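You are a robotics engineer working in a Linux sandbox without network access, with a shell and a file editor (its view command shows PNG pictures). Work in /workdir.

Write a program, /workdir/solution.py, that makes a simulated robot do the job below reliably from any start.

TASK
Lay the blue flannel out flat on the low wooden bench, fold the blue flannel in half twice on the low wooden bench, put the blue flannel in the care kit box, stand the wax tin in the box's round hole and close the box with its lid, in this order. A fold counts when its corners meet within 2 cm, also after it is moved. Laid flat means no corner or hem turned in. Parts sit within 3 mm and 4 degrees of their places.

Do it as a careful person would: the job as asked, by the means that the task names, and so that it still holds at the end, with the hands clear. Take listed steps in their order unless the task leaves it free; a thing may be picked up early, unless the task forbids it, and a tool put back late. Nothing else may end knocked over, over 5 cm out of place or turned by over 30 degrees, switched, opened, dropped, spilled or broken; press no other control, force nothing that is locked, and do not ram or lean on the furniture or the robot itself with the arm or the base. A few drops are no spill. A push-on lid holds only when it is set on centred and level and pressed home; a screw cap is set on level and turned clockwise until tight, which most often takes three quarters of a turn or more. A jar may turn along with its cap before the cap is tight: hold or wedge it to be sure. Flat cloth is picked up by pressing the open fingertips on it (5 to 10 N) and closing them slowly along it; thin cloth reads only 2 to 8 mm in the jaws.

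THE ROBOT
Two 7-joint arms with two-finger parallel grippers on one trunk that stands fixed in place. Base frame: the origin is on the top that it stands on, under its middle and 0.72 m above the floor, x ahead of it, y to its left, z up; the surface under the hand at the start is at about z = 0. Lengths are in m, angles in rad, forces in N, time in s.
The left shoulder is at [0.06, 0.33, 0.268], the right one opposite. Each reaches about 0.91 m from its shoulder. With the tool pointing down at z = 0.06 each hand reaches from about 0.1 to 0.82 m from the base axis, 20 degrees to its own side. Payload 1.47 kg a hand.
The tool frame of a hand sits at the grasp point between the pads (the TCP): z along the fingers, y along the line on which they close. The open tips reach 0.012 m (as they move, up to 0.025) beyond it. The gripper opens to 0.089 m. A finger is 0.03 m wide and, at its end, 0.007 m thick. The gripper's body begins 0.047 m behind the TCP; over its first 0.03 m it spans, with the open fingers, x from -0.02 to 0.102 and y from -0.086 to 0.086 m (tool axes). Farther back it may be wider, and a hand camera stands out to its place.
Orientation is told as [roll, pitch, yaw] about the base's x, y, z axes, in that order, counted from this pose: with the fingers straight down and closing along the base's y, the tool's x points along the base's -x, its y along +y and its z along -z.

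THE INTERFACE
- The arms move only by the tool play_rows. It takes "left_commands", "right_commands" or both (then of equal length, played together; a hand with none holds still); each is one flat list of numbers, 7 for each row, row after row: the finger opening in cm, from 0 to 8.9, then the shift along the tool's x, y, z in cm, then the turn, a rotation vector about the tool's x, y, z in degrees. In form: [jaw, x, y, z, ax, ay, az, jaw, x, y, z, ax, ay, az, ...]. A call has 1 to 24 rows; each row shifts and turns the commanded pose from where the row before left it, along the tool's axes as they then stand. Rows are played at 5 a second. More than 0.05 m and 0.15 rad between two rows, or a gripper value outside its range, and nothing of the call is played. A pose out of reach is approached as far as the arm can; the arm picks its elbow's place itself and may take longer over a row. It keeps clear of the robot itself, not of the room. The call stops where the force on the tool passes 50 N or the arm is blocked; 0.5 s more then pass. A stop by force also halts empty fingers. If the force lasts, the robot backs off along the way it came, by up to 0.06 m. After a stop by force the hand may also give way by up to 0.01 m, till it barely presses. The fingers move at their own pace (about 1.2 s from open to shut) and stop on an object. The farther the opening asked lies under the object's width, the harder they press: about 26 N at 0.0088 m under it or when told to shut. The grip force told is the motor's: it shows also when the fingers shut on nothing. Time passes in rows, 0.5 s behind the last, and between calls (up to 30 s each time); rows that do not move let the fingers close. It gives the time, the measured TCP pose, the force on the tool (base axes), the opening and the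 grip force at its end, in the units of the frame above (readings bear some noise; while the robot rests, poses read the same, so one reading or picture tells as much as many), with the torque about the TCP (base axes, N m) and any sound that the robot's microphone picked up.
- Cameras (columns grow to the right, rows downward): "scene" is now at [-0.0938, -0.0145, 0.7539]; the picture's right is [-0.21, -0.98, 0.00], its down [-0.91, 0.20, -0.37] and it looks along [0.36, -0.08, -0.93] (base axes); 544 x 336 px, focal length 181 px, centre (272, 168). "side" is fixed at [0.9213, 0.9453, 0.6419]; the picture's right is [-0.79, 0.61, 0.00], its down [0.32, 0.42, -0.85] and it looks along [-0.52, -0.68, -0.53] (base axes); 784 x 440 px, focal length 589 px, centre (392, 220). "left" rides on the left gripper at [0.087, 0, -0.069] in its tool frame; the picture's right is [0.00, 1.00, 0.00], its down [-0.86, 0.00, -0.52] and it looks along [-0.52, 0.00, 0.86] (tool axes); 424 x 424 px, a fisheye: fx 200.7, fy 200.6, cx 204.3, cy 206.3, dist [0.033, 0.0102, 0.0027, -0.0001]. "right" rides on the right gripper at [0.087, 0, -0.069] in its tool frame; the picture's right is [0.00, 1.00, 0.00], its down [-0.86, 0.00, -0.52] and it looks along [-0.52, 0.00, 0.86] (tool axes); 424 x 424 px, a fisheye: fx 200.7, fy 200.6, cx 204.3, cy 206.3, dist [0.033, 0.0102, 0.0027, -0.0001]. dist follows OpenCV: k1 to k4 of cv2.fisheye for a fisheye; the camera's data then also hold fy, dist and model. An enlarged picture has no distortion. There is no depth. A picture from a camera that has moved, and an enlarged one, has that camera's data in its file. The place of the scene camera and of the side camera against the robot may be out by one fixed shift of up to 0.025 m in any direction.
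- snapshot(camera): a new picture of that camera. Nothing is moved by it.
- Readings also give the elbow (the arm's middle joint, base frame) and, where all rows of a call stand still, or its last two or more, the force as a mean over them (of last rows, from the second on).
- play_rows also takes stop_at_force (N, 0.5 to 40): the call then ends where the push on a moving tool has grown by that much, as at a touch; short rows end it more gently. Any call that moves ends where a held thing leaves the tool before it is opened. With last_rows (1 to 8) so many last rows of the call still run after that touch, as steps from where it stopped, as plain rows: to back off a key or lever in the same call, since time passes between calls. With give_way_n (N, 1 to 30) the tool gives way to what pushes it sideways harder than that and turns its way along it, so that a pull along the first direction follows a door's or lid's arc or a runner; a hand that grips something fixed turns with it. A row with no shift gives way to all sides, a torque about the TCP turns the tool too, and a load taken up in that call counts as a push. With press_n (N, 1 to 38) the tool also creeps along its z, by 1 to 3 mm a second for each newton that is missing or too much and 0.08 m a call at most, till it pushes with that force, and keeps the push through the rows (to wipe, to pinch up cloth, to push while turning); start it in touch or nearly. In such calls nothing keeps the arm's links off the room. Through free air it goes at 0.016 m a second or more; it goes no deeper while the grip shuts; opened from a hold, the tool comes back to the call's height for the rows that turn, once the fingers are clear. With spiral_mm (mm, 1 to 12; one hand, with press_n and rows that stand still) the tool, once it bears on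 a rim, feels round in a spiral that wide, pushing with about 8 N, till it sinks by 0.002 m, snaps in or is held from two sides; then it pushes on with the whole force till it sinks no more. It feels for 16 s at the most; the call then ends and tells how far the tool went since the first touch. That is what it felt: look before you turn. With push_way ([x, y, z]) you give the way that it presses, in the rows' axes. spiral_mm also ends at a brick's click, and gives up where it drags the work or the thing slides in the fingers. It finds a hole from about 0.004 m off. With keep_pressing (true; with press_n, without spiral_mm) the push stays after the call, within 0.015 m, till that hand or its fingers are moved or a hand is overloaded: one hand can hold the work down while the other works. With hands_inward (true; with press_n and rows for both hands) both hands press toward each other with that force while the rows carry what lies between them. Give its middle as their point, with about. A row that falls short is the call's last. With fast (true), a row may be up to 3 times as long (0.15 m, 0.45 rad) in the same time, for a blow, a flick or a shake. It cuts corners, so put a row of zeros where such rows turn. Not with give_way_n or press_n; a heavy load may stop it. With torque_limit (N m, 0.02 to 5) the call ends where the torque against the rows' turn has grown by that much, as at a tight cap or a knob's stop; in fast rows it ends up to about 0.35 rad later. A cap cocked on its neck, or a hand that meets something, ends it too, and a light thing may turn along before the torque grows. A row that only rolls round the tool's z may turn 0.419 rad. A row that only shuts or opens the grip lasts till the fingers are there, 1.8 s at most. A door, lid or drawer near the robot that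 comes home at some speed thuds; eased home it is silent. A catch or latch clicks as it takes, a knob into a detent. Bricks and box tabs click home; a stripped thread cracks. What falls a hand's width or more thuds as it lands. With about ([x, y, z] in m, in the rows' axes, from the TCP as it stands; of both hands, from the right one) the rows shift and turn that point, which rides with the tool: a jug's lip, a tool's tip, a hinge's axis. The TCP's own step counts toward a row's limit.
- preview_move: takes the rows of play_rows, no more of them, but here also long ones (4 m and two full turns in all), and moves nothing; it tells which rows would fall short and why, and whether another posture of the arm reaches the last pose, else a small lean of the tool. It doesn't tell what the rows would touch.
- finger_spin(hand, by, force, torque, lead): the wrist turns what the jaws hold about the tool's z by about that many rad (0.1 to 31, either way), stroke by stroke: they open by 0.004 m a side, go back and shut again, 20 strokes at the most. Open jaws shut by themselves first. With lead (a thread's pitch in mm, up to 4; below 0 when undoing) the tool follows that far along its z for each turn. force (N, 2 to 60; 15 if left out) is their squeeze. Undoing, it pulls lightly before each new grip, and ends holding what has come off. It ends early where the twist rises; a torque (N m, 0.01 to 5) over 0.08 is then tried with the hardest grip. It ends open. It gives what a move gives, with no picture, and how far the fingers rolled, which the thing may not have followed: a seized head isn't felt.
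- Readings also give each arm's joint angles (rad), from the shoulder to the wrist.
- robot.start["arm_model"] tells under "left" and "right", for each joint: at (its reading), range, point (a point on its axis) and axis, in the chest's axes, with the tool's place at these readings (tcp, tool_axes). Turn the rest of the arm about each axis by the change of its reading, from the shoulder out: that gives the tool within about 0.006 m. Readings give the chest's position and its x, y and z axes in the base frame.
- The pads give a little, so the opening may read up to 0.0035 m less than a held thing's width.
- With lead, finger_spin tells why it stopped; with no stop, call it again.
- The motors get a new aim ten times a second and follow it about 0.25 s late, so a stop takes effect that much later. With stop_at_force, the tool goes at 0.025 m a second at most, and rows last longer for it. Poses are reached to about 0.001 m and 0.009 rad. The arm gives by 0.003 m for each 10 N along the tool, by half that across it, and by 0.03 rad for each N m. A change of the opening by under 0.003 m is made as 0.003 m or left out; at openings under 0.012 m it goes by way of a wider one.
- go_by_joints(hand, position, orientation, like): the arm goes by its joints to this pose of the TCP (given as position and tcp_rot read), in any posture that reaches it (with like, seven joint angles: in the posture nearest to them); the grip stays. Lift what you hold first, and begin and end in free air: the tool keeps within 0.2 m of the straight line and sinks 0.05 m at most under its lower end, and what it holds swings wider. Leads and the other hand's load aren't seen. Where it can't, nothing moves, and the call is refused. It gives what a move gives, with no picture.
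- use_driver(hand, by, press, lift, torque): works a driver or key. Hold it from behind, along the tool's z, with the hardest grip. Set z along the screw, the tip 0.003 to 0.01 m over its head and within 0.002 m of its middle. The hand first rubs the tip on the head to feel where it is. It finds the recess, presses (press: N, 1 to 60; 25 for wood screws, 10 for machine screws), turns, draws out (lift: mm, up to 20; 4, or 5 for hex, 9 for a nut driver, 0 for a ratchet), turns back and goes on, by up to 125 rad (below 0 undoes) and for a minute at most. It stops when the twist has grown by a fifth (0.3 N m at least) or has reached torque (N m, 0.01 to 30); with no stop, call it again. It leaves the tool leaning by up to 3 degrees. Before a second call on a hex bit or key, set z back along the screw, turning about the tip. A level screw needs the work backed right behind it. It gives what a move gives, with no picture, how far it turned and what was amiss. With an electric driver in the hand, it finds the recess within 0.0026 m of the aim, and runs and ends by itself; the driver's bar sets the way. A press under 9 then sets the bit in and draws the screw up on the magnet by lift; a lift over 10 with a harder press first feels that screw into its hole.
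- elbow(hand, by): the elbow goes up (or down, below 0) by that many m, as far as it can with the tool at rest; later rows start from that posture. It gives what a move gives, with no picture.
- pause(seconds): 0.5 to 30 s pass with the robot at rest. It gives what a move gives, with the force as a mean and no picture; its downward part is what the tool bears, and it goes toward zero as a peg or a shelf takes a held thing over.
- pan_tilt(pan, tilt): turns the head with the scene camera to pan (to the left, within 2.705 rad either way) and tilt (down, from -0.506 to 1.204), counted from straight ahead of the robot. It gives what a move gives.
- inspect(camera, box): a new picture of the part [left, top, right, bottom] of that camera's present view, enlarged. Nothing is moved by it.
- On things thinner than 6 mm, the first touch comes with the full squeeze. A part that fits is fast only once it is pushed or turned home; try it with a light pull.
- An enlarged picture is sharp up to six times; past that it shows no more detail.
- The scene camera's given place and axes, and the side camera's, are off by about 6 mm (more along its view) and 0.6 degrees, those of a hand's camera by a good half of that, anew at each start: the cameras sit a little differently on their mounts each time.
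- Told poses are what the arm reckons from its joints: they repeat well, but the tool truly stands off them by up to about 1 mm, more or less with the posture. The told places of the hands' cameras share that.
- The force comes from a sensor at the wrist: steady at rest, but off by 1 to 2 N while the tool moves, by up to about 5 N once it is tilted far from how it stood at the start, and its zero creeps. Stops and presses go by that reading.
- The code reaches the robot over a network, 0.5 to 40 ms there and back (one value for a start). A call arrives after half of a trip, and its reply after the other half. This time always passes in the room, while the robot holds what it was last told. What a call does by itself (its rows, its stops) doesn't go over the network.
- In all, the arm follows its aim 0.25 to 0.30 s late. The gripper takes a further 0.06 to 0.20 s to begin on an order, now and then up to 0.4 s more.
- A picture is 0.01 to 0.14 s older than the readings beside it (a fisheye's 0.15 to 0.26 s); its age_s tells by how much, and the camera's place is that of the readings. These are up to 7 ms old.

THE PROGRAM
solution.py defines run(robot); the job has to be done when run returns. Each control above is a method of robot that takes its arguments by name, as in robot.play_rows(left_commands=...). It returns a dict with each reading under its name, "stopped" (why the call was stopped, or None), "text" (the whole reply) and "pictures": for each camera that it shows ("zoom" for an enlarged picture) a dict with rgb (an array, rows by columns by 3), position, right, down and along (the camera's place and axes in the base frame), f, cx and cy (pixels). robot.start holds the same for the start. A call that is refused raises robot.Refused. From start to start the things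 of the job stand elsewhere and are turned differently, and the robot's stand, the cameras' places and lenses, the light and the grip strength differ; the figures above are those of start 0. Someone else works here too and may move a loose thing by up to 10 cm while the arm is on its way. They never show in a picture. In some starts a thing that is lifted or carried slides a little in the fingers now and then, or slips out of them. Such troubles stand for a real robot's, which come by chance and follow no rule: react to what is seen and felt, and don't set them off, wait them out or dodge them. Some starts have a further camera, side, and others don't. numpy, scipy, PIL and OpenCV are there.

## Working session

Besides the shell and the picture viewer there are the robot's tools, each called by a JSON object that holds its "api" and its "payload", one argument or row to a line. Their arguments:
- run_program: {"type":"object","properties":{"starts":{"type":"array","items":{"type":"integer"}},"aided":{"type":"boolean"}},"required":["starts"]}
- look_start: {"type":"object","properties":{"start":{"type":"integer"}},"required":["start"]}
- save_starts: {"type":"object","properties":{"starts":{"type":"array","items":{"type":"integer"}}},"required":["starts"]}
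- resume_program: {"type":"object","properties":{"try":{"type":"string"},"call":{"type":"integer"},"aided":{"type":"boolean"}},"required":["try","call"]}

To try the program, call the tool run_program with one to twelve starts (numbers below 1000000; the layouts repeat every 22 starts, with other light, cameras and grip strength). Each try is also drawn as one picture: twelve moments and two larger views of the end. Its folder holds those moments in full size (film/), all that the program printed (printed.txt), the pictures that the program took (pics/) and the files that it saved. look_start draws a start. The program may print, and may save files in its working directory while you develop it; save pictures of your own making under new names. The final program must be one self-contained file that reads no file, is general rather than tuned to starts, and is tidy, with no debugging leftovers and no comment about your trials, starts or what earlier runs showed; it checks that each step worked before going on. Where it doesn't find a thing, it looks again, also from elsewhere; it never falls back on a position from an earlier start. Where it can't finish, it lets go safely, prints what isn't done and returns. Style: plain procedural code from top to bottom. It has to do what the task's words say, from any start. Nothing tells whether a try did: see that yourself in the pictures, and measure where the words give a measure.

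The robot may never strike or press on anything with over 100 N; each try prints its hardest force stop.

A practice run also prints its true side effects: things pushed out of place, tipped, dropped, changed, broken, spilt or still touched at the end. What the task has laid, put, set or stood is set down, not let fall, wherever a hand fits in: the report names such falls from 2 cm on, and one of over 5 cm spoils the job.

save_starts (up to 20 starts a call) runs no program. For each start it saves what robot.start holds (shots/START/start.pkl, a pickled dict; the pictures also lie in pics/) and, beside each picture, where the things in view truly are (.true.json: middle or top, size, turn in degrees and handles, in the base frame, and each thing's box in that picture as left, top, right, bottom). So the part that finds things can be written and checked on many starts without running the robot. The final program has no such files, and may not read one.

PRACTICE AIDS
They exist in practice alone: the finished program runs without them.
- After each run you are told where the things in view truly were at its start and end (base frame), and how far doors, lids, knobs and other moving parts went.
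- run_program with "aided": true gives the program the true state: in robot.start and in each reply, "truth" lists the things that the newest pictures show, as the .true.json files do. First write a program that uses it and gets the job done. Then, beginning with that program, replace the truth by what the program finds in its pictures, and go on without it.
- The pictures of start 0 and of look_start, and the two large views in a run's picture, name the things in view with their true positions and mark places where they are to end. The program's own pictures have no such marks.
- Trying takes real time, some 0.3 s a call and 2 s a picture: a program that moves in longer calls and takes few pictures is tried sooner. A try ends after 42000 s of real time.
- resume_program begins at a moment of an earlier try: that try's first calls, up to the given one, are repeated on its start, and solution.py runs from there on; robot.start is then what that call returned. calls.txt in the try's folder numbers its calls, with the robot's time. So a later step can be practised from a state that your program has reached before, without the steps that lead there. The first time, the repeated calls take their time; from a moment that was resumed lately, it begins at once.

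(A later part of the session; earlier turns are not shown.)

```bash
cd /workdir && wc -l src/*.py && cat src/head.py src/devlog.py src/motion.py
```

```text
    90 src/base.py
   464 src/clothact.py
   189 src/clothvis.py
    98 src/devlog.py
    45 src/e1.py
    30 src/e2.py
   108 src/e3.py
    20 src/e4.py
   155 src/e5.py
    92 src/e6.py
    24 src/e7.py
   130 src/find.py
    24 src/head.py
    28 src/l1.py
    44 src/l2.py
    34 src/l3.py
   310 src/motion.py
   144 src/plan.py
   213 src/rigid.py
   163 src/rigidact.py
   125 src/vis.py
  2530 total
from itertools import combinations, permutations, product

import cv2
import numpy as np
from scipy.ndimage import gaussian_filter1d, map_coordinates, maximum_filter1d
from scipy.optimize import least_squares
from scipy.spatial.transform import Rotation as Rot

HALF_PX = 0.5
HANDS = ("left", "right")
SHOULDER = {"left": np.array([0.06, 0.33]), "right": np.array([0.06, -0.33])}
FINGERS_DOWN = np.diag([-1.0, 1.0, -1.0])
TIP = 0.025                      # the shut fingertips lie this far beyond the TCP
OPEN = 0.089
SIDE = 0.295                     # of the square flannel
CREASE = SIDE / 4 - 0.008        # from the middle of a fold to the fingertips that lay its crease down

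ROBOT = {}                       # the robot and its newest readings
JAW = {"left": OPEN, "right": OPEN}
AT = {}                          # where the things were last seen


class Trouble(Exception):
    """A step that could not be finished."""

import pickle, time, traceback
np.set_printoptions(precision=4, suppress=True, linewidth=200)
EVENTS = []
TAG = [""]
SIDECAM = {}
T0 = time.time()

def log(*a):
    with open("log.txt", "a") as f:
        print(f"[{ROBOT.get('clock', 0):6.1f} {time.time() - T0:5.0f}]", *a, file=f)

def note_picture(pic):
    EVENTS.append({"tag": TAG[0], "camera": pic["camera"], "position": pic["position"], "cx": pic["cx"], "clock": ROBOT["clock"], "truth": ROBOT.get("truth"),
                   "mount": {k: v.copy() for k, v in MOUNT.items()}, "pose": {h: measured(h) for h in HANDS}})
    pickle.dump(EVENTS, open("events.pkl", "wb"))

def truth(name):
    for e in [ROBOT] + EVENTS[::-1] + [ROBOT["robot"].start]:
        for t in e.get("truth") or []:
            if t["name"] == name:
                return t

def show(tag, *hands):
    for h in hands or HANDS:
        log(tag, h, measured(h), "F", ROBOT[h + "_wrist_force"], "w", ROBOT[h + "_grip_width"], ROBOT[h + "_grasp_force"], "q", ROBOT[h + "_joint angles"])

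def spy(tag, point, size=0.2):
    start = SIDECAM or ROBOT["robot"].start["pictures"]
    if "side" not in start:
        return
    TAG[0] = tag
    pic = start["side"]
    u, v = project(pic, point)
    r = size * pic["f"] / np.linalg.norm(point - pic["position"])
    box = np.clip([u - r, v - r * 0.56, u + r, v + r * 0.56], 0, [784, 440, 784, 440])
    if box[2] - box[0] > 20 and box[3] - box[1] > 10:
        picture("side", box)
    t = truth("blue flannel")
    log(tag, "true", t["own_corners"], t["top_z"], t["lies_open"])

STAT = []
V = {}

def check(name, place, share):
    t = truth({"box": "care kit box", "lid": "maple box lid", "tin": "red wax tin"}[name])
    if t:
        log("check", name, TAG[0], "share %.2f" % share, "err mm", ((place[:2] - t["centre"][:2]) * 1000).round(1), "deg", np.degrees(wrap(place[2] - np.radians(t["yaw"]), np.pi)).round(1) * (name != "tin"),
            "z", place[3].round(4), place[4:], "true", t["centre"], t["tilt"])

def cloth_stat(shown, view):
    t = truth("blue flannel")
    text = "\n %.0fs s%s a%.2f" % (ROBOT["clock"], shown, view["area"] / SIDE**2)
    if t:
        oc = np.array(t["own_corners"])
        d = np.sort(np.linalg.norm(oc[:, None] - oc[None], axis=-1)[np.triu_indices(4, 1)])
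        log("seen", shown, "true", t["own_corners"], t["lies_open"], t["top_z"])
        d = (d * 1000).round().astype(int)
        text += " %s o%.2f z%.0f" % (d[-1:] if d[-1] < 120 else d[:2] if d[1] < 120 else d[:4], t["lies_open"], t["top_z"] * 1000)
    STAT.append(text + ":")

def note_bite(hands):
    for hand in hands:
        show("bite", hand)
    STAT.append("/".join("%s%.1f" % (hand[0], width(hand) * 1000) for hand in hands))

def corner_name(point):
    t = truth("blue flannel")
    if not t:
        return "?"
    d = np.linalg.norm(np.array(t["own_corners"])[:, :2] - point, axis=1)
    return str(d.argmin()) if d.min() < 0.012 else "x"

def note_corners(corners):
    log("corners", [(corner_name(c["point"]), c["point"], round(c["doubt"], 1)) for c in corners])

def note_pair(corners, first, held):
    STAT.append("pair(%s)" % " ".join(h[0] + corner_name(corners[h]["point"]) + "*" * (h == first) for h in HANDS) + "drag%.0f" % (1000 * np.linalg.norm(held[:2] - corners[first]["grip"][:2])))

def note_trouble(trouble):
    log(traceback.format_exc())
    STAT.append("!! " + str(trouble).replace("the commanded pose", "|").split("|")[0][:90])

def note_call(name):
    if name not in ("snapshot", "inspect"):
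        with open("moves.txt", "a") as f:
            print("%.1f" % ROBOT["clock"], name, *[x for h in HANDS for x in (h[0], measured(h)[:4].round(3), np.round(ROBOT[h + "_joint angles"], 2), ROBOT[h + "_grip_width"], ROBOT[h + "_grasp_force"])], file=f)

def note_gather(grips):
    TAG[0] = "gathered"
    for hand in HANDS:
        show("gathered", hand); log("torque", ROBOT[hand + "_torque"])
        picture(hand)
    t = truth("blue flannel")
    if t:
        a, b = grips["left"][:2], grips["right"][:2]
        oc = np.array(t["own_corners"])
        STAT.append("sym" + ",".join("%.0f" % (1000 * v) for v in cross(unit(a - b), oc[:, :2] - a)))

# ---------------------------------------------------------------- moving
# A pose is [x, y, z, yaw, lean x, lean y, opening]: the place of the shut fingertips, the unwrapped turn about the
# vertical, a lean as a level rotation vector, and the finger opening.

STILL = np.array([0.003, 0.003, 0.003, 0.02, 0.02, 0.02])


def call(name, **arguments):
    try:
        reply = getattr(ROBOT["robot"], name)(**arguments)
    except ROBOT["robot"].Refused as refusal:
        raise Trouble("refused: %s" % refusal)
    ROBOT.update(reply)
    note_call(name)
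    return reply


def other(hand):
    return HANDS[hand == "left"]


def heading(angle):
    return np.stack([np.cos(angle), np.sin(angle)], -1)


def angle_of(v):
    return np.arctan2(v[..., 1], v[..., 0])


def wrap(angle, period=2 * np.pi):
    return (angle + period / 2) % period - period / 2


def left_of(v):
    return np.stack([-v[..., 1], v[..., 0]], -1)


def pose(xy, z, yaw, jaw, toward=(0.0, 0.0)):
    """toward: the level direction that the wrist leans to, as long as the lean in rad."""
    xy, toward = np.asarray(xy, float), np.asarray(toward)
    return np.stack(np.broadcast_arrays(xy[..., 0], xy[..., 1], z, yaw, -toward[..., 1], toward[..., 0], jaw), -1)


def toward_of(p):
    return -left_of(p[..., 4:6])


def tool_axes(p):
    return (Rot.from_rotvec([p[4], p[5], 0]) * Rot.from_euler("z", p[3])).as_matrix() @ FINGERS_DOWN


def pose_of(tip, axes, about, jaw):
    """The pose of fingertips with these tool axes, its yaw within half a turn of about."""
    lean = np.cross([0, 0, 1.0], -axes[:, 2])
    lean = unit(lean) * np.arctan2(np.linalg.norm(lean), -axes[2, 2])
    upright = Rot.from_rotvec(-lean).as_matrix() @ axes @ FINGERS_DOWN
    return np.r_[tip, about + wrap(angle_of(upright[:2, 0]) - about), lean[:2], jaw]


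def measured(hand):
    axes = Rot.from_euler("xyz", ROBOT[hand + "_tcp_rot"]).as_matrix() @ FINGERS_DOWN
    tip = np.array(ROBOT[hand + "_position"]) + TIP * axes[:, 2]
    wrist = ROBOT[hand + "_joint angles"][6] * (1 if hand == "left" else -1)
    return pose_of(tip, axes, angle_of(tip[:2] - SHOULDER[hand]) - np.pi + wrist, JAW[hand])


def width(hand):
    return ROBOT[hand + "_grip_width"]


def holds(hand):
    return JAW[hand] == 0 and width(hand) > 0.0008


def must(stopped):
    if stopped:
        raise Trouble(stopped)


def changed(p, xy=None, z=None, yaw=None, jaw=None, toward=None):
    return pose(p[:2] if xy is None else xy, p[2] if z is None else z, p[3] if yaw is None else yaw,
                p[6] if jaw is None else jaw, toward_of(p) if toward is None else toward)


def play(tracks, **options):
    """Plays rows of poses, one list for each hand that moves."""
    rows = {}
    for hand, track in tracks.items():
        track = [measured(hand)] + list(track)
        axes = [tool_axes(p) for p in track]
        tcp = [p[:3] - TIP * a[:, 2] for p, a in zip(track, axes)]
        rows[hand] = [[np.clip(track[k + 1][6], 0, OPEN) * 100, *(axes[k].T @ (tcp[k + 1] - tcp[k]) * 100),
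                       *Rot.from_matrix(axes[k].T @ axes[k + 1]).as_rotvec(degrees=True)] for k in range(len(track) - 1)]
    for first in range(0, len(rows[hand]), 24):
        part = {hand: np.round(r[first:first + 24], 4) for hand, r in rows.items()}
        reply = call("play_rows", **{hand + "_commands": r.ravel().tolist() for hand, r in part.items()}, **options)
        JAW.update({hand: r[-1, 0] / 100 for hand, r in part.items()})
        if reply["stopped"]:
            log("stopped", reply["stopped"])
            return reply["stopped"]
    for hand, track in tracks.items():
        if np.linalg.norm((measured(hand) - track[-1])[:3]) > 0.012 and "press_n" not in options:
            log("fell short", hand, track[-1], reply["text"])
            return "the %s hand fell short" % hand
    return None


def move(paths, step=0.04, turn=0.13, jaw_step=1.0, rest=0, **options):
    """Moves one hand or both through the given poses in straight lines; tells why it was stopped, if it was."""
    paths = {hand: np.vstack([measured(hand), path]) for hand, path in paths.items()}
    tracks = {hand: [] for hand in paths}
    steps = np.broadcast_to(step, len(next(iter(paths.values()))) - 1)
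    for k, length in enumerate(steps):
        count = 1
        for path in paths.values():
            d = path[k + 1] - path[k]
            count = max(count, np.linalg.norm(d[:3]) / length, np.linalg.norm(d[3:6]) / turn, abs(d[6]) / jaw_step)
        count = int(np.ceil(count - 1e-6))
        for hand, path in paths.items():
            tracks[hand] += list(np.linspace(path[k], path[k + 1], count + 1)[1:])
    return play({hand: track + track[-1:] * rest for hand, track in tracks.items()}, **options)


def segment_gap(a, b, c, d):
    """Distance between the segments ab and cd; below zero where they cross."""
    def to_segment(p, s, t):
        along = np.clip(((p - s) * (t - s)).sum(-1) / (((t - s) ** 2).sum(-1) + 1e-12), 0, 1)
        return np.linalg.norm(p - s - along[..., None] * (t - s), axis=-1)
    gap = np.minimum(np.minimum(to_segment(a, c, d), to_segment(b, c, d)), np.minimum(to_segment(c, a, b), to_segment(d, a, b)))
    crossing = (cross(b - a, c - a) * cross(b - a, d - a) < 0) & (cross(d - c, a - c) * cross(d - c, b - c) < 0)
    return np.where(crossing, -gap, gap)


def reach_room(hand, xy, leaning=0.0):
    """How far inside its working range a hand is at this place: upright, or reaching that much farther by leaning."""
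    out = np.linalg.norm(xy - SHOULDER[hand], axis=-1)
    return np.minimum(np.minimum(0.71 + leaning - out, out - 0.25), np.minimum(np.linalg.norm(xy - SHOULDER[other(hand)], axis=-1), np.linalg.norm(xy, axis=-1)) - 0.16)


def pair_room(left, right):
    apart = segment_gap(SHOULDER["left"], left, SHOULDER["right"], right) - 0.10
    return np.minimum(np.minimum(reach_room("left", left), reach_room("right", right)), apart)


def hand_balls(hand, p):
    """Balls that enclose a hand and its forearm: centres and radii."""
    linkage = 0.025 + p[6] / 2
    local = np.array([[0, 0, -0.015, 0.02], [0, linkage, -0.06, 0.02], [0, -linkage, -0.06, 0.02], [0, 0.02, -0.1, 0.04],
                      [0, -0.02, -0.1, 0.04], [0, 0.02, -0.14, 0.04], [0, -0.02, -0.14, 0.04], [0, 0, -0.2, 0.047], [0, 0, -0.26, 0.05],
                      [0.094, 0, -0.11, 0.025], [0.06, 0, -0.135, 0.015], [-0.036, 0, -0.125, 0.023]])
    centres = p[:3] + local[:, :3] @ tool_axes(p).T
    back = np.r_[SHOULDER[hand], 0.55] - centres[8]
    forearm = centres[8] + np.outer([0.076, 0.15, 0.22, 0.29], unit(back))
    return np.vstack([centres, forearm]), np.r_[local[:, 3], [0.058] * 4]


def hands_gap(left, right):
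    (a, ra), (b, rb) = hand_balls("left", left), hand_balls("right", right)
    return (np.linalg.norm(a[:, None] - b[None], axis=-1) - ra[:, None] - rb[None]).min()


def way_gap(left, right):
    """The least gap between the hands along two paths that are followed together."""
    return min(hands_gap(a, b) for k in range(len(left) - 1)
               for a, b in zip(np.linspace(left[k], left[k + 1], 9), np.linspace(right[k], right[k + 1], 9)))


def wrist_turn(hand, p):
    """About how far the last joint is turned from its middle in a pose."""
    out = p[..., :2] - SHOULDER[hand]
    return p[..., 3] - angle_of(out) + np.pi - 1.6 * cross(out, toward_of(p)) / np.linalg.norm(out, axis=-1)


def wrist_room(hand, path):
    """How far the wrist stays from the ends of its turn along a path."""
    return 3.05 - np.abs(wrist_turn(hand, np.asarray(path))).max()


def leaned(hand, p):
    """The pose with the wrist leaned toward the shoulder as far as the reach asks."""
    out = p[:2] - SHOULDER[hand]
    short = np.linalg.norm(out) - (0.056 + np.sqrt(0.649**2 - (p[2] + 0.004) ** 2))
    return p if short <= 0 else changed(p, toward=-unit(out) * min(short / 0.24, 0.6))


def within_reach(hand, p):
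    wrist = p[:3] - 0.325 * tool_axes(p)[:, 2]
    return np.hypot(np.linalg.norm(wrist[:2] - SHOULDER[hand]) - 0.076, wrist[2] - 0.321) < 0.645


def turned(path, by):
    return np.asarray(path) + [0, 0, 0, by, 0, 0, 0]


def best_turn(hand, path, period=np.pi):
    """The path with the hand turned by whole periods so that the wrist has room and least to turn."""
    now = measured(hand)[3]
    choices = [turned(path, k * period) for k in range(-8, 9)]
    return min(choices, key=lambda c: abs(np.atleast_2d(c)[0, 3] - now) - 30 * min(wrist_room(hand, c) - 0.4, 0))


def best_turns(paths):
    """As best_turn for two hands, which also have to keep clear of each other; None where they can't. A hand that holds
    something stays turned as it is."""
    choices = {hand: [c for c in (turned(paths[hand], k * np.pi) for k in ([0] if holds(hand) else range(-5, 6))) if wrist_room(hand, c) > 0.1]
               for hand in HANDS}
    best, least = None, np.inf
    for left, right in product(choices["left"], choices["right"]):
        gap = way_gap(left, right)
        cost = -300 * min(gap - 0.025, 0) + sum(abs(c[0, 3] - measured(hand)[3]) - 20 * min(wrist_room(hand, c) - 0.4, 0)
                                                for hand, c in zip(HANDS, (left, right)))
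        if gap > 0.004 and cost < least:
            best, least = {"left": left, "right": right}, cost
    return best


def within_turn(hand, xy, yaw):
    toward = angle_of(xy - SHOULDER[hand])
    return np.clip(yaw, toward - 5.6, toward - 0.65)


def parked(hand):
    xy, now = SHOULDER[hand] + 0.33 * heading(-0.6 if hand == "right" else 0.45), measured(hand)
    return pose(xy, 0.2, within_turn(hand, xy, now[3]), now[6])


def arc(hand, start, end):
    """About the poses that a hand passes when its joints turn evenly from one pose to the other."""
    path, out = np.linspace(start, end, 12), np.array([start[:2], end[:2]]) - SHOULDER[hand]
    path[:, :2] = SHOULDER[hand] + np.linspace(*np.linalg.norm(out, axis=1), 12)[:, None] * heading(np.linspace(*angle_of(out), 12))
    return path


def go(hand, p):
    """Brings a hand to a pose by its joints, with the elbow above the line from the shoulder to the hand."""
    if (np.abs(p - measured(hand))[:6] < STILL).all() and abs(ROBOT[hand + "_joint angles"][2]) < 0.2:
        return
    axes, out, sign = tool_axes(p), angle_of(p[:2] - SHOULDER[hand]), -1 if hand == "left" else 1
    try:
        stopped = call("go_by_joints", hand=hand, position=(p[:3] - TIP * axes[:, 2]).tolist(),
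                       orientation=Rot.from_matrix(axes @ FINGERS_DOWN).as_euler("xyz").tolist(),
                       like=[sign * out, 0.1, 0, 2.1, 0, 0.9, sign * (out - p[3] - np.pi)])["stopped"]
    except Trouble as refusal:
        log("refused", hand, p, refusal)
        STAT.append("refused")
        stopped = move({hand: arc(hand, measured(hand), changed(p, jaw=JAW[hand]))[1:]})
    if stopped:
        raise Trouble("the %s hand was stopped on its way: %s" % (hand, stopped))


def route_gap(route):
    """The least gap between the hands when they go to these poses one after the other."""
    at, least = {hand: measured(hand) for hand in HANDS}, np.inf
    for hand, goal in route:
        for at[hand] in arc(hand, at[hand], goal)[1:]:
            least = min(least, hands_gap(at["left"], at["right"]))
    return least


def travel(goals):
    """Brings hands to new poses, well above the bench and clear of each other. An empty hand that has no goal steps aside."""
    goals = {**{hand: parked(hand) for hand in HANDS if not holds(hand)}, **goals}
    legs, aside = list(goals.items()), [(hand, parked(hand)) for hand in goals]
    routes = [before + after for before in ([], aside[:1], aside[1:], aside, aside[::-1]) for after in (legs, legs[::-1])]
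    now = {hand: measured(hand) for hand in HANDS}
    last = hands_gap(*({**now, **goals}[hand] for hand in HANDS))
    route = max(routes, key=lambda route: min(route_gap(route), 0.03, last - 0.002))
    if route_gap(route) < min(0.0, hands_gap(now["left"], now["right"]) - 0.002):
        raise Trouble("the hands would meet")
    for hand, goal in route:
        go(hand, goal)


def picture(camera, box=None):
    reply = call("snapshot", camera=camera) if box is None else call("inspect", camera=camera, box=[int(v) for v in box])
    pic = dict(reply["pictures"][camera if box is None else "zoom"], camera=camera)
    note_picture(pic)
    return pic


def enlarged(pic, points):
    """A new, enlarged picture of the part of a camera's present view that holds these points."""
    uv = project(pic, points)
    size = np.clip(np.ptp(uv, axis=0).max(), 72, 420)
    corner = np.clip((uv.min(0) + uv.max(0) - size) / 2, 0, 423 - size)
    return picture(pic["camera"], [*corner, *(corner.astype(int) + int(size))])


def look_pose(hand, xy, height, yaw, ahead=None, aside=0.0):
    """The pose that holds the hand's camera at this height with the place that far ahead of it and to its left, or as near
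    to that as the robot's own body allows."""
    ahead = 0.13 * height if ahead is None else ahead
    xy = xy + (0.087 - ahead) * heading(yaw) - aside * left_of(heading(yaw))
    for post, least in ((np.zeros(2), 0.17), (SHOULDER[other(hand)], 0.23), (SHOULDER[hand], 0.25)):
        xy = post + unit(xy - post) * max(np.linalg.norm(xy - post), least)
    return leaned(hand, pose(xy, height - 0.094, within_turn(hand, xy, yaw), OPEN))


def look_from(hand, p):
    travel({hand: p})
    play({hand: [changed(measured(hand), jaw=OPEN)]})
    return picture(hand)


def look_down(xy, height, yaw=None, **offsets):
    """A picture from the left hand above a place."""
    xy = np.asarray(xy, float)[:2]
    yaw = within_turn("left", xy, measured("left")[3] if yaw is None else yaw)
    return look_from("left", look_pose("left", xy, height, yaw, **offsets))
```

```bash
cd /workdir && cat src/clothact.py
```

```text
# ---------------------------------------------------------------- gripping the flannel

def come_down(grips):
    """From above onto the flannel, ready to stop at anything hard."""
    must(move({hand: changed(grip, z=0.05) for hand, grip in grips.items()}, jaw_step=0.02))
    if move(grips, step=0.01, stop_at_force=12):
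        must(move(grips, step=0.005, stop_at_force=12))


def squeeze(tracks, press):
    """Presses the open fingertips on the cloth and shuts them along it."""
    play({hand: track[:1] * 2 + track for hand, track in tracks.items()}, press_n=press)
    for _ in range(2):
        if min(ROBOT[hand + "_grasp_force"] for hand in tracks) < 15:
            call("pause", seconds=0.6)
    note_bite(tracks)


def pinch(hand, grip):
    come_down({hand: grip})
    squeeze({hand: list(np.linspace(grip, changed(grip, jaw=0), 5))}, 7)


def with_opening(p, jaw):
    """The pose with another opening and the fingertips as high as before: wide open, the fingers reach less far."""
    return np.r_[p[:3] + tool_axes(p)[:, 2] * np.interp(jaw, (0.04, 0.06, 0.075, OPEN), (0, 0.004, 0.008, 0.013)), p[3:6], jaw]


def levelled(grips):
    """Presses the open fingertips on the cloth; returns the grips rolled so that both fingers of each hand bear alike."""
    free = {hand: np.array(ROBOT[hand + "_torque"]) for hand in grips}
    for _ in range(2):
        play({hand: [with_opening(grip, grip[6])] * 4 for hand, grip in grips.items()}, press_n=7)
        twist = {hand: (ROBOT[hand + "_torque"] - free[hand])[:2] @ heading(grip[3]) for hand, grip in grips.items()}
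        STAT.append("tq%.2f/%.2f" % tuple(twist.values()))
        grips = {hand: tipped(grip, -left_of(heading(grip[3])), V["level"] * twist[hand]) for hand, grip in grips.items()}
    return grips


def gather(grips, late):
    """Pushes the flannel up into a ridge between the fingertips of both hands; the late hand, if any, follows the other."""
    come_down({hand: with_opening(grip, grip[6]) for hand, grip in grips.items()})
    tracks = {}
    for hand, grip in (levelled(grips) if late or V["level1"] else grips).items():
        jaws = list(np.arange(grip[6], 0.011, -0.009)) + [0.0]
        jaws = jaws[:1] * 2 + jaws if hand == late else jaws + jaws[-1:] * 2 * bool(late)
        tracks[hand] = [with_opening(grip, jaw) for jaw in jaws]
    squeeze(tracks, 7)
    note_gather(grips)


def scoop(hand, grip, inward):
    """One finger holds the layers down while the other pushes their edge up against it."""
    jaws = list(np.arange(grip[6], 0.0125, -0.005)) + [0.0, 0.0]
    shut = [0.0] + [grip[6] - max(jaw, 0.007) for jaw in jaws[:-1]]
    come_down({hand: grip})
    squeeze({hand: [changed(grip, xy=grip[:2] + inward * by / 2, jaw=jaw) for jaw, by in zip(jaws, shut)]}, 8)


def let_go(hands, opening=0.04, press=3):
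    """Opens the fingers while they press, which flattens what they held, and draws the hands up."""
    jaws = [0, 0, 0, *np.linspace(0.0133, opening, round(opening / 0.013))]
    play({hand: [with_opening(measured(hand), jaw) for jaw in jaws] for hand in hands}, press_n=press)
    must(move({hand: [changed(measured(hand), z=0.035), leaned(hand, changed(measured(hand), z=0.1, toward=(0, 0)))] for hand in hands}, step=[0.015, 0.04]))


def free_hands():
    """Sets down whatever the hands hold, opens them and raises them."""
    for hand in HANDS[::-1]:
        if holds(hand) and not holds(other(hand)):
            move({hand: changed(measured(hand), z=0.007)}, step=0.02, stop_at_force=5)
        if JAW[hand] == 0:
            move({hand: changed(measured(hand), jaw=width(hand) + 0.025)}, rest=2)
        if measured(hand)[2] < 0.09:
            move({hand: leaned(hand, changed(measured(hand), z=0.12, toward=(0, 0)))}, step=0.02, stop_at_force=20)


# ---------------------------------------------------------------- laying the flannel flat
# A corner has its point, its two hems, and a side: which of them leads to the corner that the other hand takes.

def carried(p, pivot, to, turn):
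    """A pose after the flannel has been turned about the pivot and brought with it to another place."""
    return np.r_[to + spun(p[:2] - pivot, turn), p[2], p[3] + turn, spun(p[4:6], turn), p[6]]


def carried_corner(corner, to):
    """A gripped corner as it lies when the hand has gone on to another pose."""
    grip, turn = corner["grip"], to[3] - corner["grip"][3]
    return dict(corner, grip=to, point=to[:2] + spun(corner["point"] - grip[:2], turn), hems=spun(corner["hems"], turn))


def with_grip(corner, misses):
    """The corner with a grip across a hem, the outer finger just off the cloth and the inner one clear of folds. After a
    miss it is the other hem, after more the bite is wider."""
    side, wider = corner["side"], 0.01 * min(misses // 2, 2)
    side ^= int(corner["runs"][1 - side] < min(40, corner["runs"][side])) ^ misses % 2
    hem = corner["hems"][side]
    return dict(corner, grip=pose(corner["point"] + 0.013 * hem + (V["inset"] + wider / 2) * left_of(hem) * (1 - 2 * side), 0.007, angle_of(hem), 0.04 + wider))


def dragged(hand, corner, anchor):
    """The hand's pose when it has dragged a gripped corner away from the anchor."""
    end = drag_end(hand, anchor, corner["grip"][:2])
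    return pose(end, 0.02, corner["grip"][3] + wrap(angle_of(anchor - end) - angle_of(corner["hems"].sum(0))), 0)


def spread_plan(corners, first, held):
    """The paths of both hands till the flannel lies at the work place, or None. The first hand brings its corner to held
    before the other takes its own."""
    trailing = 1 - 2 * corners["right"]["side"]
    centre, along = work_place(trailing)
    back = trailing * left_of(along)
    line = centre - back * (SIDE / 2 - 0.012)
    taken = {**corners, first: carried_corner(corners[first], held)}
    across = unit(taken["left"]["grip"][:2] - taken["right"]["grip"][:2])
    paths = {}
    for hand, sign in zip(HANDS, (1, -1)):
        grip, hem = taken[hand]["grip"], taken[hand]["hems"][taken[hand]["side"]]
        yaw = grip[3] + wrap(angle_of(-sign * across) - angle_of(hem)) + wrap(angle_of(along) - angle_of(across))
        taking = [corners[hand]["grip"], held, held] if hand == first else [changed(grip, z=0.7), changed(grip, z=0.7), grip]
        paths[hand] = taking + [changed(grip, xy=grip[:2] - 0.008 * sign * across, z=0.12, jaw=0),
                                pose(line + 0.36 * back + 0.115 * sign * along, 0.275, yaw, 0), pose(line + 0.135 * sign * along, 0.01, yaw, 0)]
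    paths = best_turns(paths)
    return paths and {"paths": paths, "centre": centre, "along": along, "back": back, "line": line}


def take_corner(hand, grip):
    """Tells whether the fingers got a sound bite."""
    travel({hand: changed(grip, z=0.1)})
    pinch(hand, grip)
    if 0.0018 < width(hand) < 0.0078:
        return True
    let_go([hand], grip[6])
    return False


def first_corner(view, misses):
    """Chooses two neighbouring corners. Returns the hand that takes the surer one, the corners, the plan, and whether the
    second has to be looked for again once the first has been pulled."""
    found, outline = corners_around("left", view["outline"])
    lid_gaps = point_gaps(outline, footprint("lid"))
    under_lid = lid_gaps.min() < 0.012
    for doubt, a, b in neighbours(found, outline)[:8]:
        for corners in sorted(({"left": a, "right": b}, {"left": b, "right": a}), key=lambda c: -pair_room(c["left"]["point"], c["right"]["point"])):
            corners = {hand: with_grip(corner, misses) for hand, corner in corners.items()}
            room = {hand: min(finger_room(corner["grip"]) - 0.002, reach_room(hand, corner["point"], 0.04) + 0.02) for hand, corner in corners.items()}
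            first = min(HANDS, key=lambda hand: corners[hand]["doubt"] + 100 * (room[hand] < 0) + 3.5 * (hand == "right")
                        + 8 * (under_lid and np.linalg.norm(corners[hand]["point"] - outline[lid_gaps.argmin()]) < 0.12))
            if room[first] < 0 or corners[first]["doubt"] > 4.5:
                continue
            grip, away = corners[first]["grip"], corners[first]["grip"][:2] - corners[other(first)]["grip"][:2]
            if not under_lid and room[other(first)] > 0 and doubt < 6.5 and pair_room(corners["left"]["point"], corners["right"]["point"]) > -0.06:
                for pull in np.maximum(np.array([0.14, 0.18, 0.21, 0.24]) - np.linalg.norm(away), 0):
                    held = changed(grip, xy=grip[:2] + unit(away) * pull, z=0.012, jaw=0)
                    plan = finger_room(held) > 0 and spread_plan(corners, first, held)
                    if plan:
                        note_pair(corners, first, held)
                        return first, corners, plan, pull > 0.045
            tail = lid_gaps.argmin() if under_lid else np.linalg.norm(outline - grip[:2], axis=1).argmax()
            held = dragged(first, corners[first], outline[tail])
            moved = carried_corner(corners[first], held)
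            hem = unit(moved["hems"].sum(0) + moved["hems"][moved["side"]])
            corners[other(first)] = with_grip({"point": moved["point"] + 0.28 * hem, "hems": np.array([-hem, -hem]), "runs": (0, 0), "side": 1 - moved["side"]}, 0)
            plan = spread_plan(corners, first, held)
            log("pair", doubt, first, corners, held, bool(plan))
            if plan:
                note_pair(corners, first, held)
                return first, corners, plan, True
    raise Trouble("no corner can be taken")


def second_corner(first, corner, near, misses):
    """Looks with the free hand for the neighbour of the corner that the first hand holds."""
    hand, choices = other(first), []
    for found, side in product(corners_around(hand, rectangle(near, 0, (0.21, 0.21)))[0], (0, 1)):
        chord = corner["point"] - found["point"]
        misfit = max(np.linalg.norm(chord) - 0.305, 0) * 200 + max(0.23 - np.linalg.norm(chord), 0) * 20 + 2.5 * (1 - found["hems"][side] @ unit(chord))
        choices.append((found["doubt"] + misfit + 10 * min(np.linalg.norm(found["point"] - near), 0.1) + (side == corner["side"]), dict(found, side=side)))
    for doubt, found in sorted(choices, key=lambda choice: choice[0]):
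        if doubt < 8 and np.linalg.norm(corner["point"] - found["point"]) > 0.12:
            corners = {first: dict(corner, side=1 - found["side"]), hand: with_grip(found, misses)}
            plan = finger_room(corners[hand]["grip"]) > 0.002 and reach_room(hand, found["point"], 0.04) > -0.02 and spread_plan(corners, first, corner["grip"])
            log("second", doubt, corners[hand], bool(plan))
            if plan:
                note_pair(corners, first, corner["grip"])
                return corners, plan
    raise Trouble("no second corner can be taken")


def trail(hand, end):
    """Lays what hangs from one hand out in a line, from above the anchor to the end."""
    must(move({hand: [leaned(hand, changed(end, xy=hanging_anchor(hand), z=0.3)), end]}, step=0.035))
    AT["flannel"] = (hanging_anchor(hand) + end[:2]) / 2


def hanging_anchor(hand):
    return work_place(-1)[0] + np.array([0.04, -0.17] if hand == "left" else [0.0, 0.19])


def pull_taut(plan):
    """Moves the raised hands apart till the hem between them pulls; returns half their distance."""
    tops, along = {hand: path[4] for hand, path in plan["paths"].items()}, plan["along"]
    middle, pulls = (tops["left"][:2] + tops["right"][:2]) / 2, []
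    for half in (0.11, 0.119, 0.125, 0.129, 0.132, 0.135, 0.1375, 0.14, 0.1425):
        must(move({hand: leaned(hand, changed(tops[hand], xy=middle + sign * along * half)) for hand, sign in zip(HANDS, (1, -1))}))
        pulls.append((np.array(ROBOT["right_wrist_force"]) - ROBOT["left_wrist_force"])[:2] @ along / 2)
        if pulls[-1] > min(pulls[0], 0.3) + 0.6:
            break
    log("span", 2 * half, np.round(pulls, 2))
    STAT.append("span%.0f" % (2000 * half))
    return half - 0.002 * (pulls[-1] > 2)


def lay_out(plan):
    """Lifts the flannel by the two corners held and lays it down, its lower hem grazing the bench so that it trails."""
    paths, along, back = plan["paths"], plan["along"], plan["back"]
    must(move({hand: path[3] for hand, path in paths.items()}, step=0.025))
    if not all(map(holds, HANDS)):
        raise Trouble("a corner slipped out of the fingers")
    half = pull_taut(plan)
    spy("taut", np.r_[plan["line"] + 0.3 * back, 0.15], 0.32)
    must(move({hand: [leaned(hand, changed(paths[hand][5], xy=plan["line"] + back * behind + sign * along * half, z=z))
                      for behind, z in ((0.22, 0.237), (0.03, 0.022), (0, 0.007))] for hand, sign in zip(HANDS, (1, -1))}, step=0.03))
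    let_go(HANDS)
    AT["flannel"] = plan["centre"]


def spread(view, misses):
    """Takes the flannel by two neighbouring corners and lays it out. Where one slips, the other is kept."""
    first, corners, plan, look_again = first_corner(view, misses)
    path = plan["paths"][first]
    corner, near, misses = dict(corners[first], grip=path[0]), corners[other(first)]["point"], 0
    if not take_corner(first, path[0]):
        return False
    must(move({first: [changed(p, z=0.012 + 0.018 * look_again, jaw=0) for p in path[:2]] + [path[1]]}, step=0.025))
    for _ in range(4):
        if look_again:
            corners, plan = second_corner(first, carried_corner(corner, measured(first)), near, misses)
        hand, look_again, corner = other(first), True, dict(corner, side=corners[first]["side"])
        corners = {first: corner, hand: dict(corners[hand], grip=plan["paths"][hand][2])}
        near = corners[hand]["point"]
        if not take_corner(hand, corners[hand]["grip"]):
            misses += 1
            continue
        try:
            lay_out(plan)
            return True
        except Trouble:
            STAT.append("slip")
            if holds("left") == holds("right"):
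                raise
        first = "left" if holds("left") else "right"
        corner = corners[first]
        move({other(first): leaned(other(first), changed(measured(other(first)), z=max(measured(other(first))[2], 0.12), jaw=0.04))})
        travel({})
        end = dragged(first, carried_corner(corner, measured(first)), hanging_anchor(first))
        end[3] = within_turn(first, end[:2], end[3])
        trail(first, end)
        near = end[:2] + 0.26 * unit(hanging_anchor(first) - end[:2])
    raise Trouble("the flannel would not spread")


def shake_out(view):
    """Lifts the flannel by its top layer near a corner, so that its folds fall open, and lays it down in a line."""
    spots = view["points"][cv2.distanceTransform(view["mask"], cv2.DIST_L2, 3) > 18][::7, :2]
    gaps = np.array([point_gaps(spots, thing) for thing in things()])
    gaps[0] = np.abs(gaps[0] + WALL / 2)
    room = np.minimum(gaps.min(0) - 0.035, 0.75 - np.linalg.norm(spots - SHOULDER["left"], axis=1))
    spot = spots[(np.linalg.norm(spots - view["centre"], axis=1) + 10 * np.minimum(room, 0)).argmax()]
    grip = best_turn("left", leaned("left", pose(spot, 0.01, angle_of(spot - view["centre"]), 0.036)))
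    travel({"left": changed(grip, z=0.1)})
    pinch("left", grip)
    if not holds("left"):
        raise Trouble("the fingers caught nothing")
    must(move({"left": leaned("left", changed(grip, z=0.2, jaw=0))}, step=0.03))
    anchor = hanging_anchor("left")
    end = drag_end("left", anchor, anchor)
    yaw = within_turn("left", end, grip[3])
    must(move({"left": leaned("left", pose((anchor + end) / 2, 0.41, yaw, 0))}, rest=4))
    trail("left", pose(end, 0.008, yaw, 0))
    let_go(["left"])


def smooth(view, done):
    """Strokes two opposite corners outward under the shut fingertips, each while the other hand holds the flannel down.
    done holds the diagonals that have been stroked; they take turns, the shorter one first."""
    corners = corners_of(view)
    diagonals = corners[:2] - corners[2:]
    lengths = np.linalg.norm(diagonals, axis=1)
    k = np.abs(diagonals @ done[-1]).argmin() if done else lengths.argmin()
    done.append(diagonals[k])
    ends, paths = max(corners[[[k, k + 2], [k + 2, k]]], key=lambda ends: pair_room(*ends)), {}
    for hand, (end, far) in zip(HANDS, (ends, ends[::-1])):
        out, slack = unit(end - far), max(SIDE * 2**0.5 - lengths[k], 0)
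        stops = [leaned(hand, pose(end + by * out, 0.007, angle_of(out) + np.pi / 2, 0)) for by in np.arange(-0.1, slack - 0.003, 0.002)]
        free = np.cumprod([finger_room(p) > 0.002 and reach_room(hand, p[:2], 0.06) > -0.005 for p in stops]).sum()
        paths[hand] = [stops[min(free - 1, 39)], stops[free - 1]] if free else None
    paths = all(paths.values()) and best_turns(paths)
    if not paths:
        raise Trouble("the corners can't be stroked")
    STAT.append("diag%.0f " % (1000 * lengths[k]) + "/".join("%s%s:%.0f" % (h[0], corner_name(e), 1000 * np.linalg.norm(paths[h][1, :2] - paths[h][0, :2])) for h, e in zip(HANDS, ends)))
    travel({hand: leaned(hand, changed(path[0], z=0.08)) for hand, path in paths.items()})
    come_down({hand: path[0] for hand, path in paths.items()})
    play({hand: [path[0]] * wait + list(np.linspace(path[0], path[1], 7)) + [path[1]] * (11 - wait) for (hand, path), wait in zip(paths.items(), (3, 9))}, press_n=V["stroke n"])
    must(move({hand: [changed(measured(hand), z=0.04), leaned(hand, changed(measured(hand), z=0.1, jaw=0.04))] for hand in HANDS}))


# ---------------------------------------------------------------- folding the flannel

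def tipped(p, way, angle):
    """The pose with the wrist tipped along way about the fingertips."""
    return pose_of(p[:3], Rot.from_rotvec(np.r_[left_of(way) * angle, 0]).as_matrix() @ tool_axes(p), p[3], p[6])


def leave_crease(hands, way, ahead, rise, opening):
    """Opens the fingers backward and draws the hands away forward, so that the crease lies down."""
    paths = {}
    for hand in hands:
        p = changed(measured(hand), jaw=0.016)
        closing = tool_axes(p)[:, 1]
        p[:3] -= 0.004 * closing * np.sign(closing[:2] @ way)
        away = changed(p, xy=p[:2] + ahead * way, z=p[2] + rise, jaw=opening)
        paths[hand] = [p, away, leaned(hand, changed(away, z=0.1, toward=(0, 0)))]
    must(move({hand: path[0] for hand, path in paths.items()}, rest=2))
    must(move({hand: path[1:] for hand, path in paths.items()}, step=[0.008, 0.03]))


def fold(grips, late, bite, tip, outlook, creases):
    """Takes the flannel on the line of the fold, lifts it till both halves hang, and lays them down together with the
    hands tipped forward. bite: the least and most that the fingers have to hold. creases: the ways that the creases face
    which the flannel has already."""
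    opening = grips["left"][6]
    hang = (SIDE - opening) / 2
    landing = ((hang + 0.08, hang + 0.029, 0), (hang - 0.01, hang - 0.015, 0.3 * tip), (0.025, 0.019 + bite[0], tip), (0, 0.008 + bite[0], tip))
    middle, way, turn = landing_place(grips, landing, outlook)
    pivot, crease, paths = (grips["left"][:2] + grips["right"][:2]) / 2, middle + CREASE * way, {}
    share = next((share for share in (1, 0.8, 0.6, 0.4, 0.2) if all(
        within_reach(hand, tipped(carried(grip, pivot, crease + 0.035 * way, turn), way, share * landing[-1][2])) for hand, grip in grips.items())), 0)
    STAT.append("way%.0f turn%.0f tip%.2f" % (np.degrees(angle_of(way)), np.degrees(turn), share * landing[-1][2]))
    for hand, grip in grips.items():
        down = [tipped(changed(carried(grip, pivot, crease - behind * way, turn), z=z, jaw=0), way, share * tip) for behind, z, tip in landing]
        top = changed(grip, z=down[0][2], jaw=0)
        path = np.array([top, carried(top, pivot, (pivot + crease - landing[0][0] * way) / 2, turn / 2)] + down)
        paths[hand] = np.vstack([grip, path])
    paths = best_turns(paths)
    if paths is None:
        raise Trouble("the hands have no room to fold")
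    log("fold paths", paths, way_gap(paths["left"], paths["right"]))
    travel({hand: changed(path[0], z=0.1) for hand, path in paths.items()})
    gather({hand: path[0] for hand, path in paths.items()}, late)
    spy("fold pinched", np.r_[pivot, 0.02], 0.17)
    if not all(bite[0] < width(hand) < bite[1] for hand in HANDS):
        let_go(HANDS, opening, 7)
        raise Trouble("the fingers got a poor bite")
    AT["flannel"], AT["creases"] = middle, [spun(known, turn) for known in creases] + [way]
    must(move({hand: path[1:4] for hand, path in paths.items()}, step=0.025, rest=2))
    note_bite(paths)
    spy("fold top", np.mean([path[3][:3] for path in paths.values()], 0) - [0, 0, 0.08], 0.2)
    must(move({hand: path[4:] for hand, path in paths.items()}, step=0.02))
    spy("fold landed", np.r_[middle, 0.01], 0.18)
    leave_crease(HANDS, way, opening / 2 + 0.013, 0.006, 0.036)


def fold_first(view):
    corners = corners_of(view)
    mids = (corners + np.roll(corners, -1, 0)) / 2
    k = max(range(4), key=lambda k: pair_room(mids[k], mids[k - 2]))
    along = unit(mids[k] - mids[k - 2])
    grips = {hand: pose(mid - sign * 0.012 * along, 0.007, angle_of(along), 0.045) for hand, mid, sign in zip(HANDS, (mids[k], mids[k - 2]), (1, -1))}
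    fold(grips, None, (0.0015, 0.008), 0.35, before_second, [])


def edge_toward(view, out):
    """The middle of the side of the folded flannel that faces about this way, on its very edge, and the side's normal."""
    corners = corners_of(view)
    sides = np.roll(corners, -1, 0) - corners
    k = cross(out, sides / side_lengths(corners)[:, None]).argmax()
    mid, out = corners[k] + sides[k] / 2, -left_of(unit(sides[k]))
    d = view["outline"] - mid
    near = (np.abs(cross(out, d)) < 0.02) & (np.abs(d @ out) < 0.04)
    return mid + out * np.median(d[near] @ out), out


def fold_second(view, failures):
    crease, hem = (edge_toward(view, sign * AT["creases"][0])[0] for sign in (1, -1))
    middle, across = (crease + hem) / 2, unit(hem - crease)
    hem_hand = "left" if second_room(middle, across) > second_room(middle, -across) else "right"
    ends = {hem_hand: hem, other(hem_hand): crease}
    opening = V["openings"][failures % 3]
    STAT.append("hem %s open%.0f" % (hem_hand[0], 1000 * opening))
    fold(side_by_side(ends, unit(ends["left"] - ends["right"]), opening), hem_hand, (0.0034, 0.0062), 0.55, before_box, AT["creases"][:1])


def into_box(view):
    """Takes the folded flannel by its last crease and draws it low over the box's near wall onto the felt."""
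    crease, out = edge_toward(view, AT["creases"][1])
    aside = -np.sign(left_of(out) @ AT["creases"][0]) * 0.015
    point, (felt, forward) = crease + aside * left_of(out), way_into_box()
    grip = pose(point - (V["inside"] - 0.01) / 2 * out, 0.01, angle_of(out) + np.pi / 2, V["inside"] + 0.01, 0.07 * out)
    held = changed(grip, xy=point - 0.02 * out, z=0.04, jaw=0, toward=(0, 0))
    yaw = grip[3] + wrap(angle_of(forward) - angle_of(out))
    over = [leaned("left", pose(felt + aside * left_of(forward) + ahead * forward, z, yaw, 0))
            for ahead, z in ((-0.17, 0.035), (-0.135, 0.07), (-0.07, 0.07), (0.01, 0.05), (0.055, 0.016))]
    path = best_turn("left", [grip, held] + over)
    travel({"left": changed(path[0], z=0.1)})
    scoop("left", path[0], -out)
    must(move({"left": path[1]}, step=0.015, rest=2))
    note_bite(["left"])
    spy("scoop lifted", np.r_[point - 0.04 * out, 0.02], 0.12)
    if not holds("left"):
        raise Trouble("the fingers caught nothing")
    AT["flannel"], AT["creases"] = felt, [spun(way, yaw - grip[3]) for way in AT["creases"]]
    must(move({"left": path[2:]}, step=0.02))
    note_bite(["left"])
    spy("box landed", np.r_[felt, 0.03], 0.16)
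    leave_crease(["left"], forward, 0.02, 0.025, 0.026)


def lies_in_box(view):
    return inside(rectangle(way_into_box()[0], AT["box"][2], (0.2, 0.2)), view["outline"]) > -0.003


def pack_flannel():
    """Looks at the flannel and does the next thing that it needs, till it lies in the box, folded twice."""
    folds, expected, failures, spreads, misses, stroked, upset = -1, -1, 0, 0, 0, [], False
    while ROBOT["clock"] < V["limit"] + 60 * (expected == 2):
        try:
            if upset:
                free_hands()
                find_things(sweep(0))
            view, upset = see_flannel((0.39, 0.39, 0.33, 0.26)[expected + 1]), False
            shown = folds_shown(view)
            cloth_stat(shown, view)
            if shown is None or shown > expected or (shown == 0 and len(stroked) < 2) or (shown == folds and failures > 3):
                shown = -1
            failures *= shown == folds
            folds, expected = shown, shown + 1
            if folds == 0:
                spreads = 0
                fold_first(view)
            elif folds == 1:
                stroked = []
                fold_second(view, failures)
            elif folds == 2:
                expected = 2
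                locate("box")
                if lies_in_box(view):
                    return
                into_box(view)
            elif view["area"] > 0.8 * SIDE**2 and squarely(view) and len(stroked) < 4 and failures < 2:
                smooth(view, stroked)
            elif spreads > 2 or point_gaps(view["outline"], footprint("box")).min() < -0.02:
                spreads, stroked = 0, []
                STAT.append("shake")
                shake_out(view)
            else:
                spreads, stroked = spreads + (view["area"] < 0.62 * SIDE**2), []
                misses = 0 if spread(view, misses) else misses + 1
                failures = 0
        except Trouble as trouble:
            note_trouble(trouble)
            failures, upset = failures + 1, True
    raise Trouble("the flannel would not lie as it should")
```

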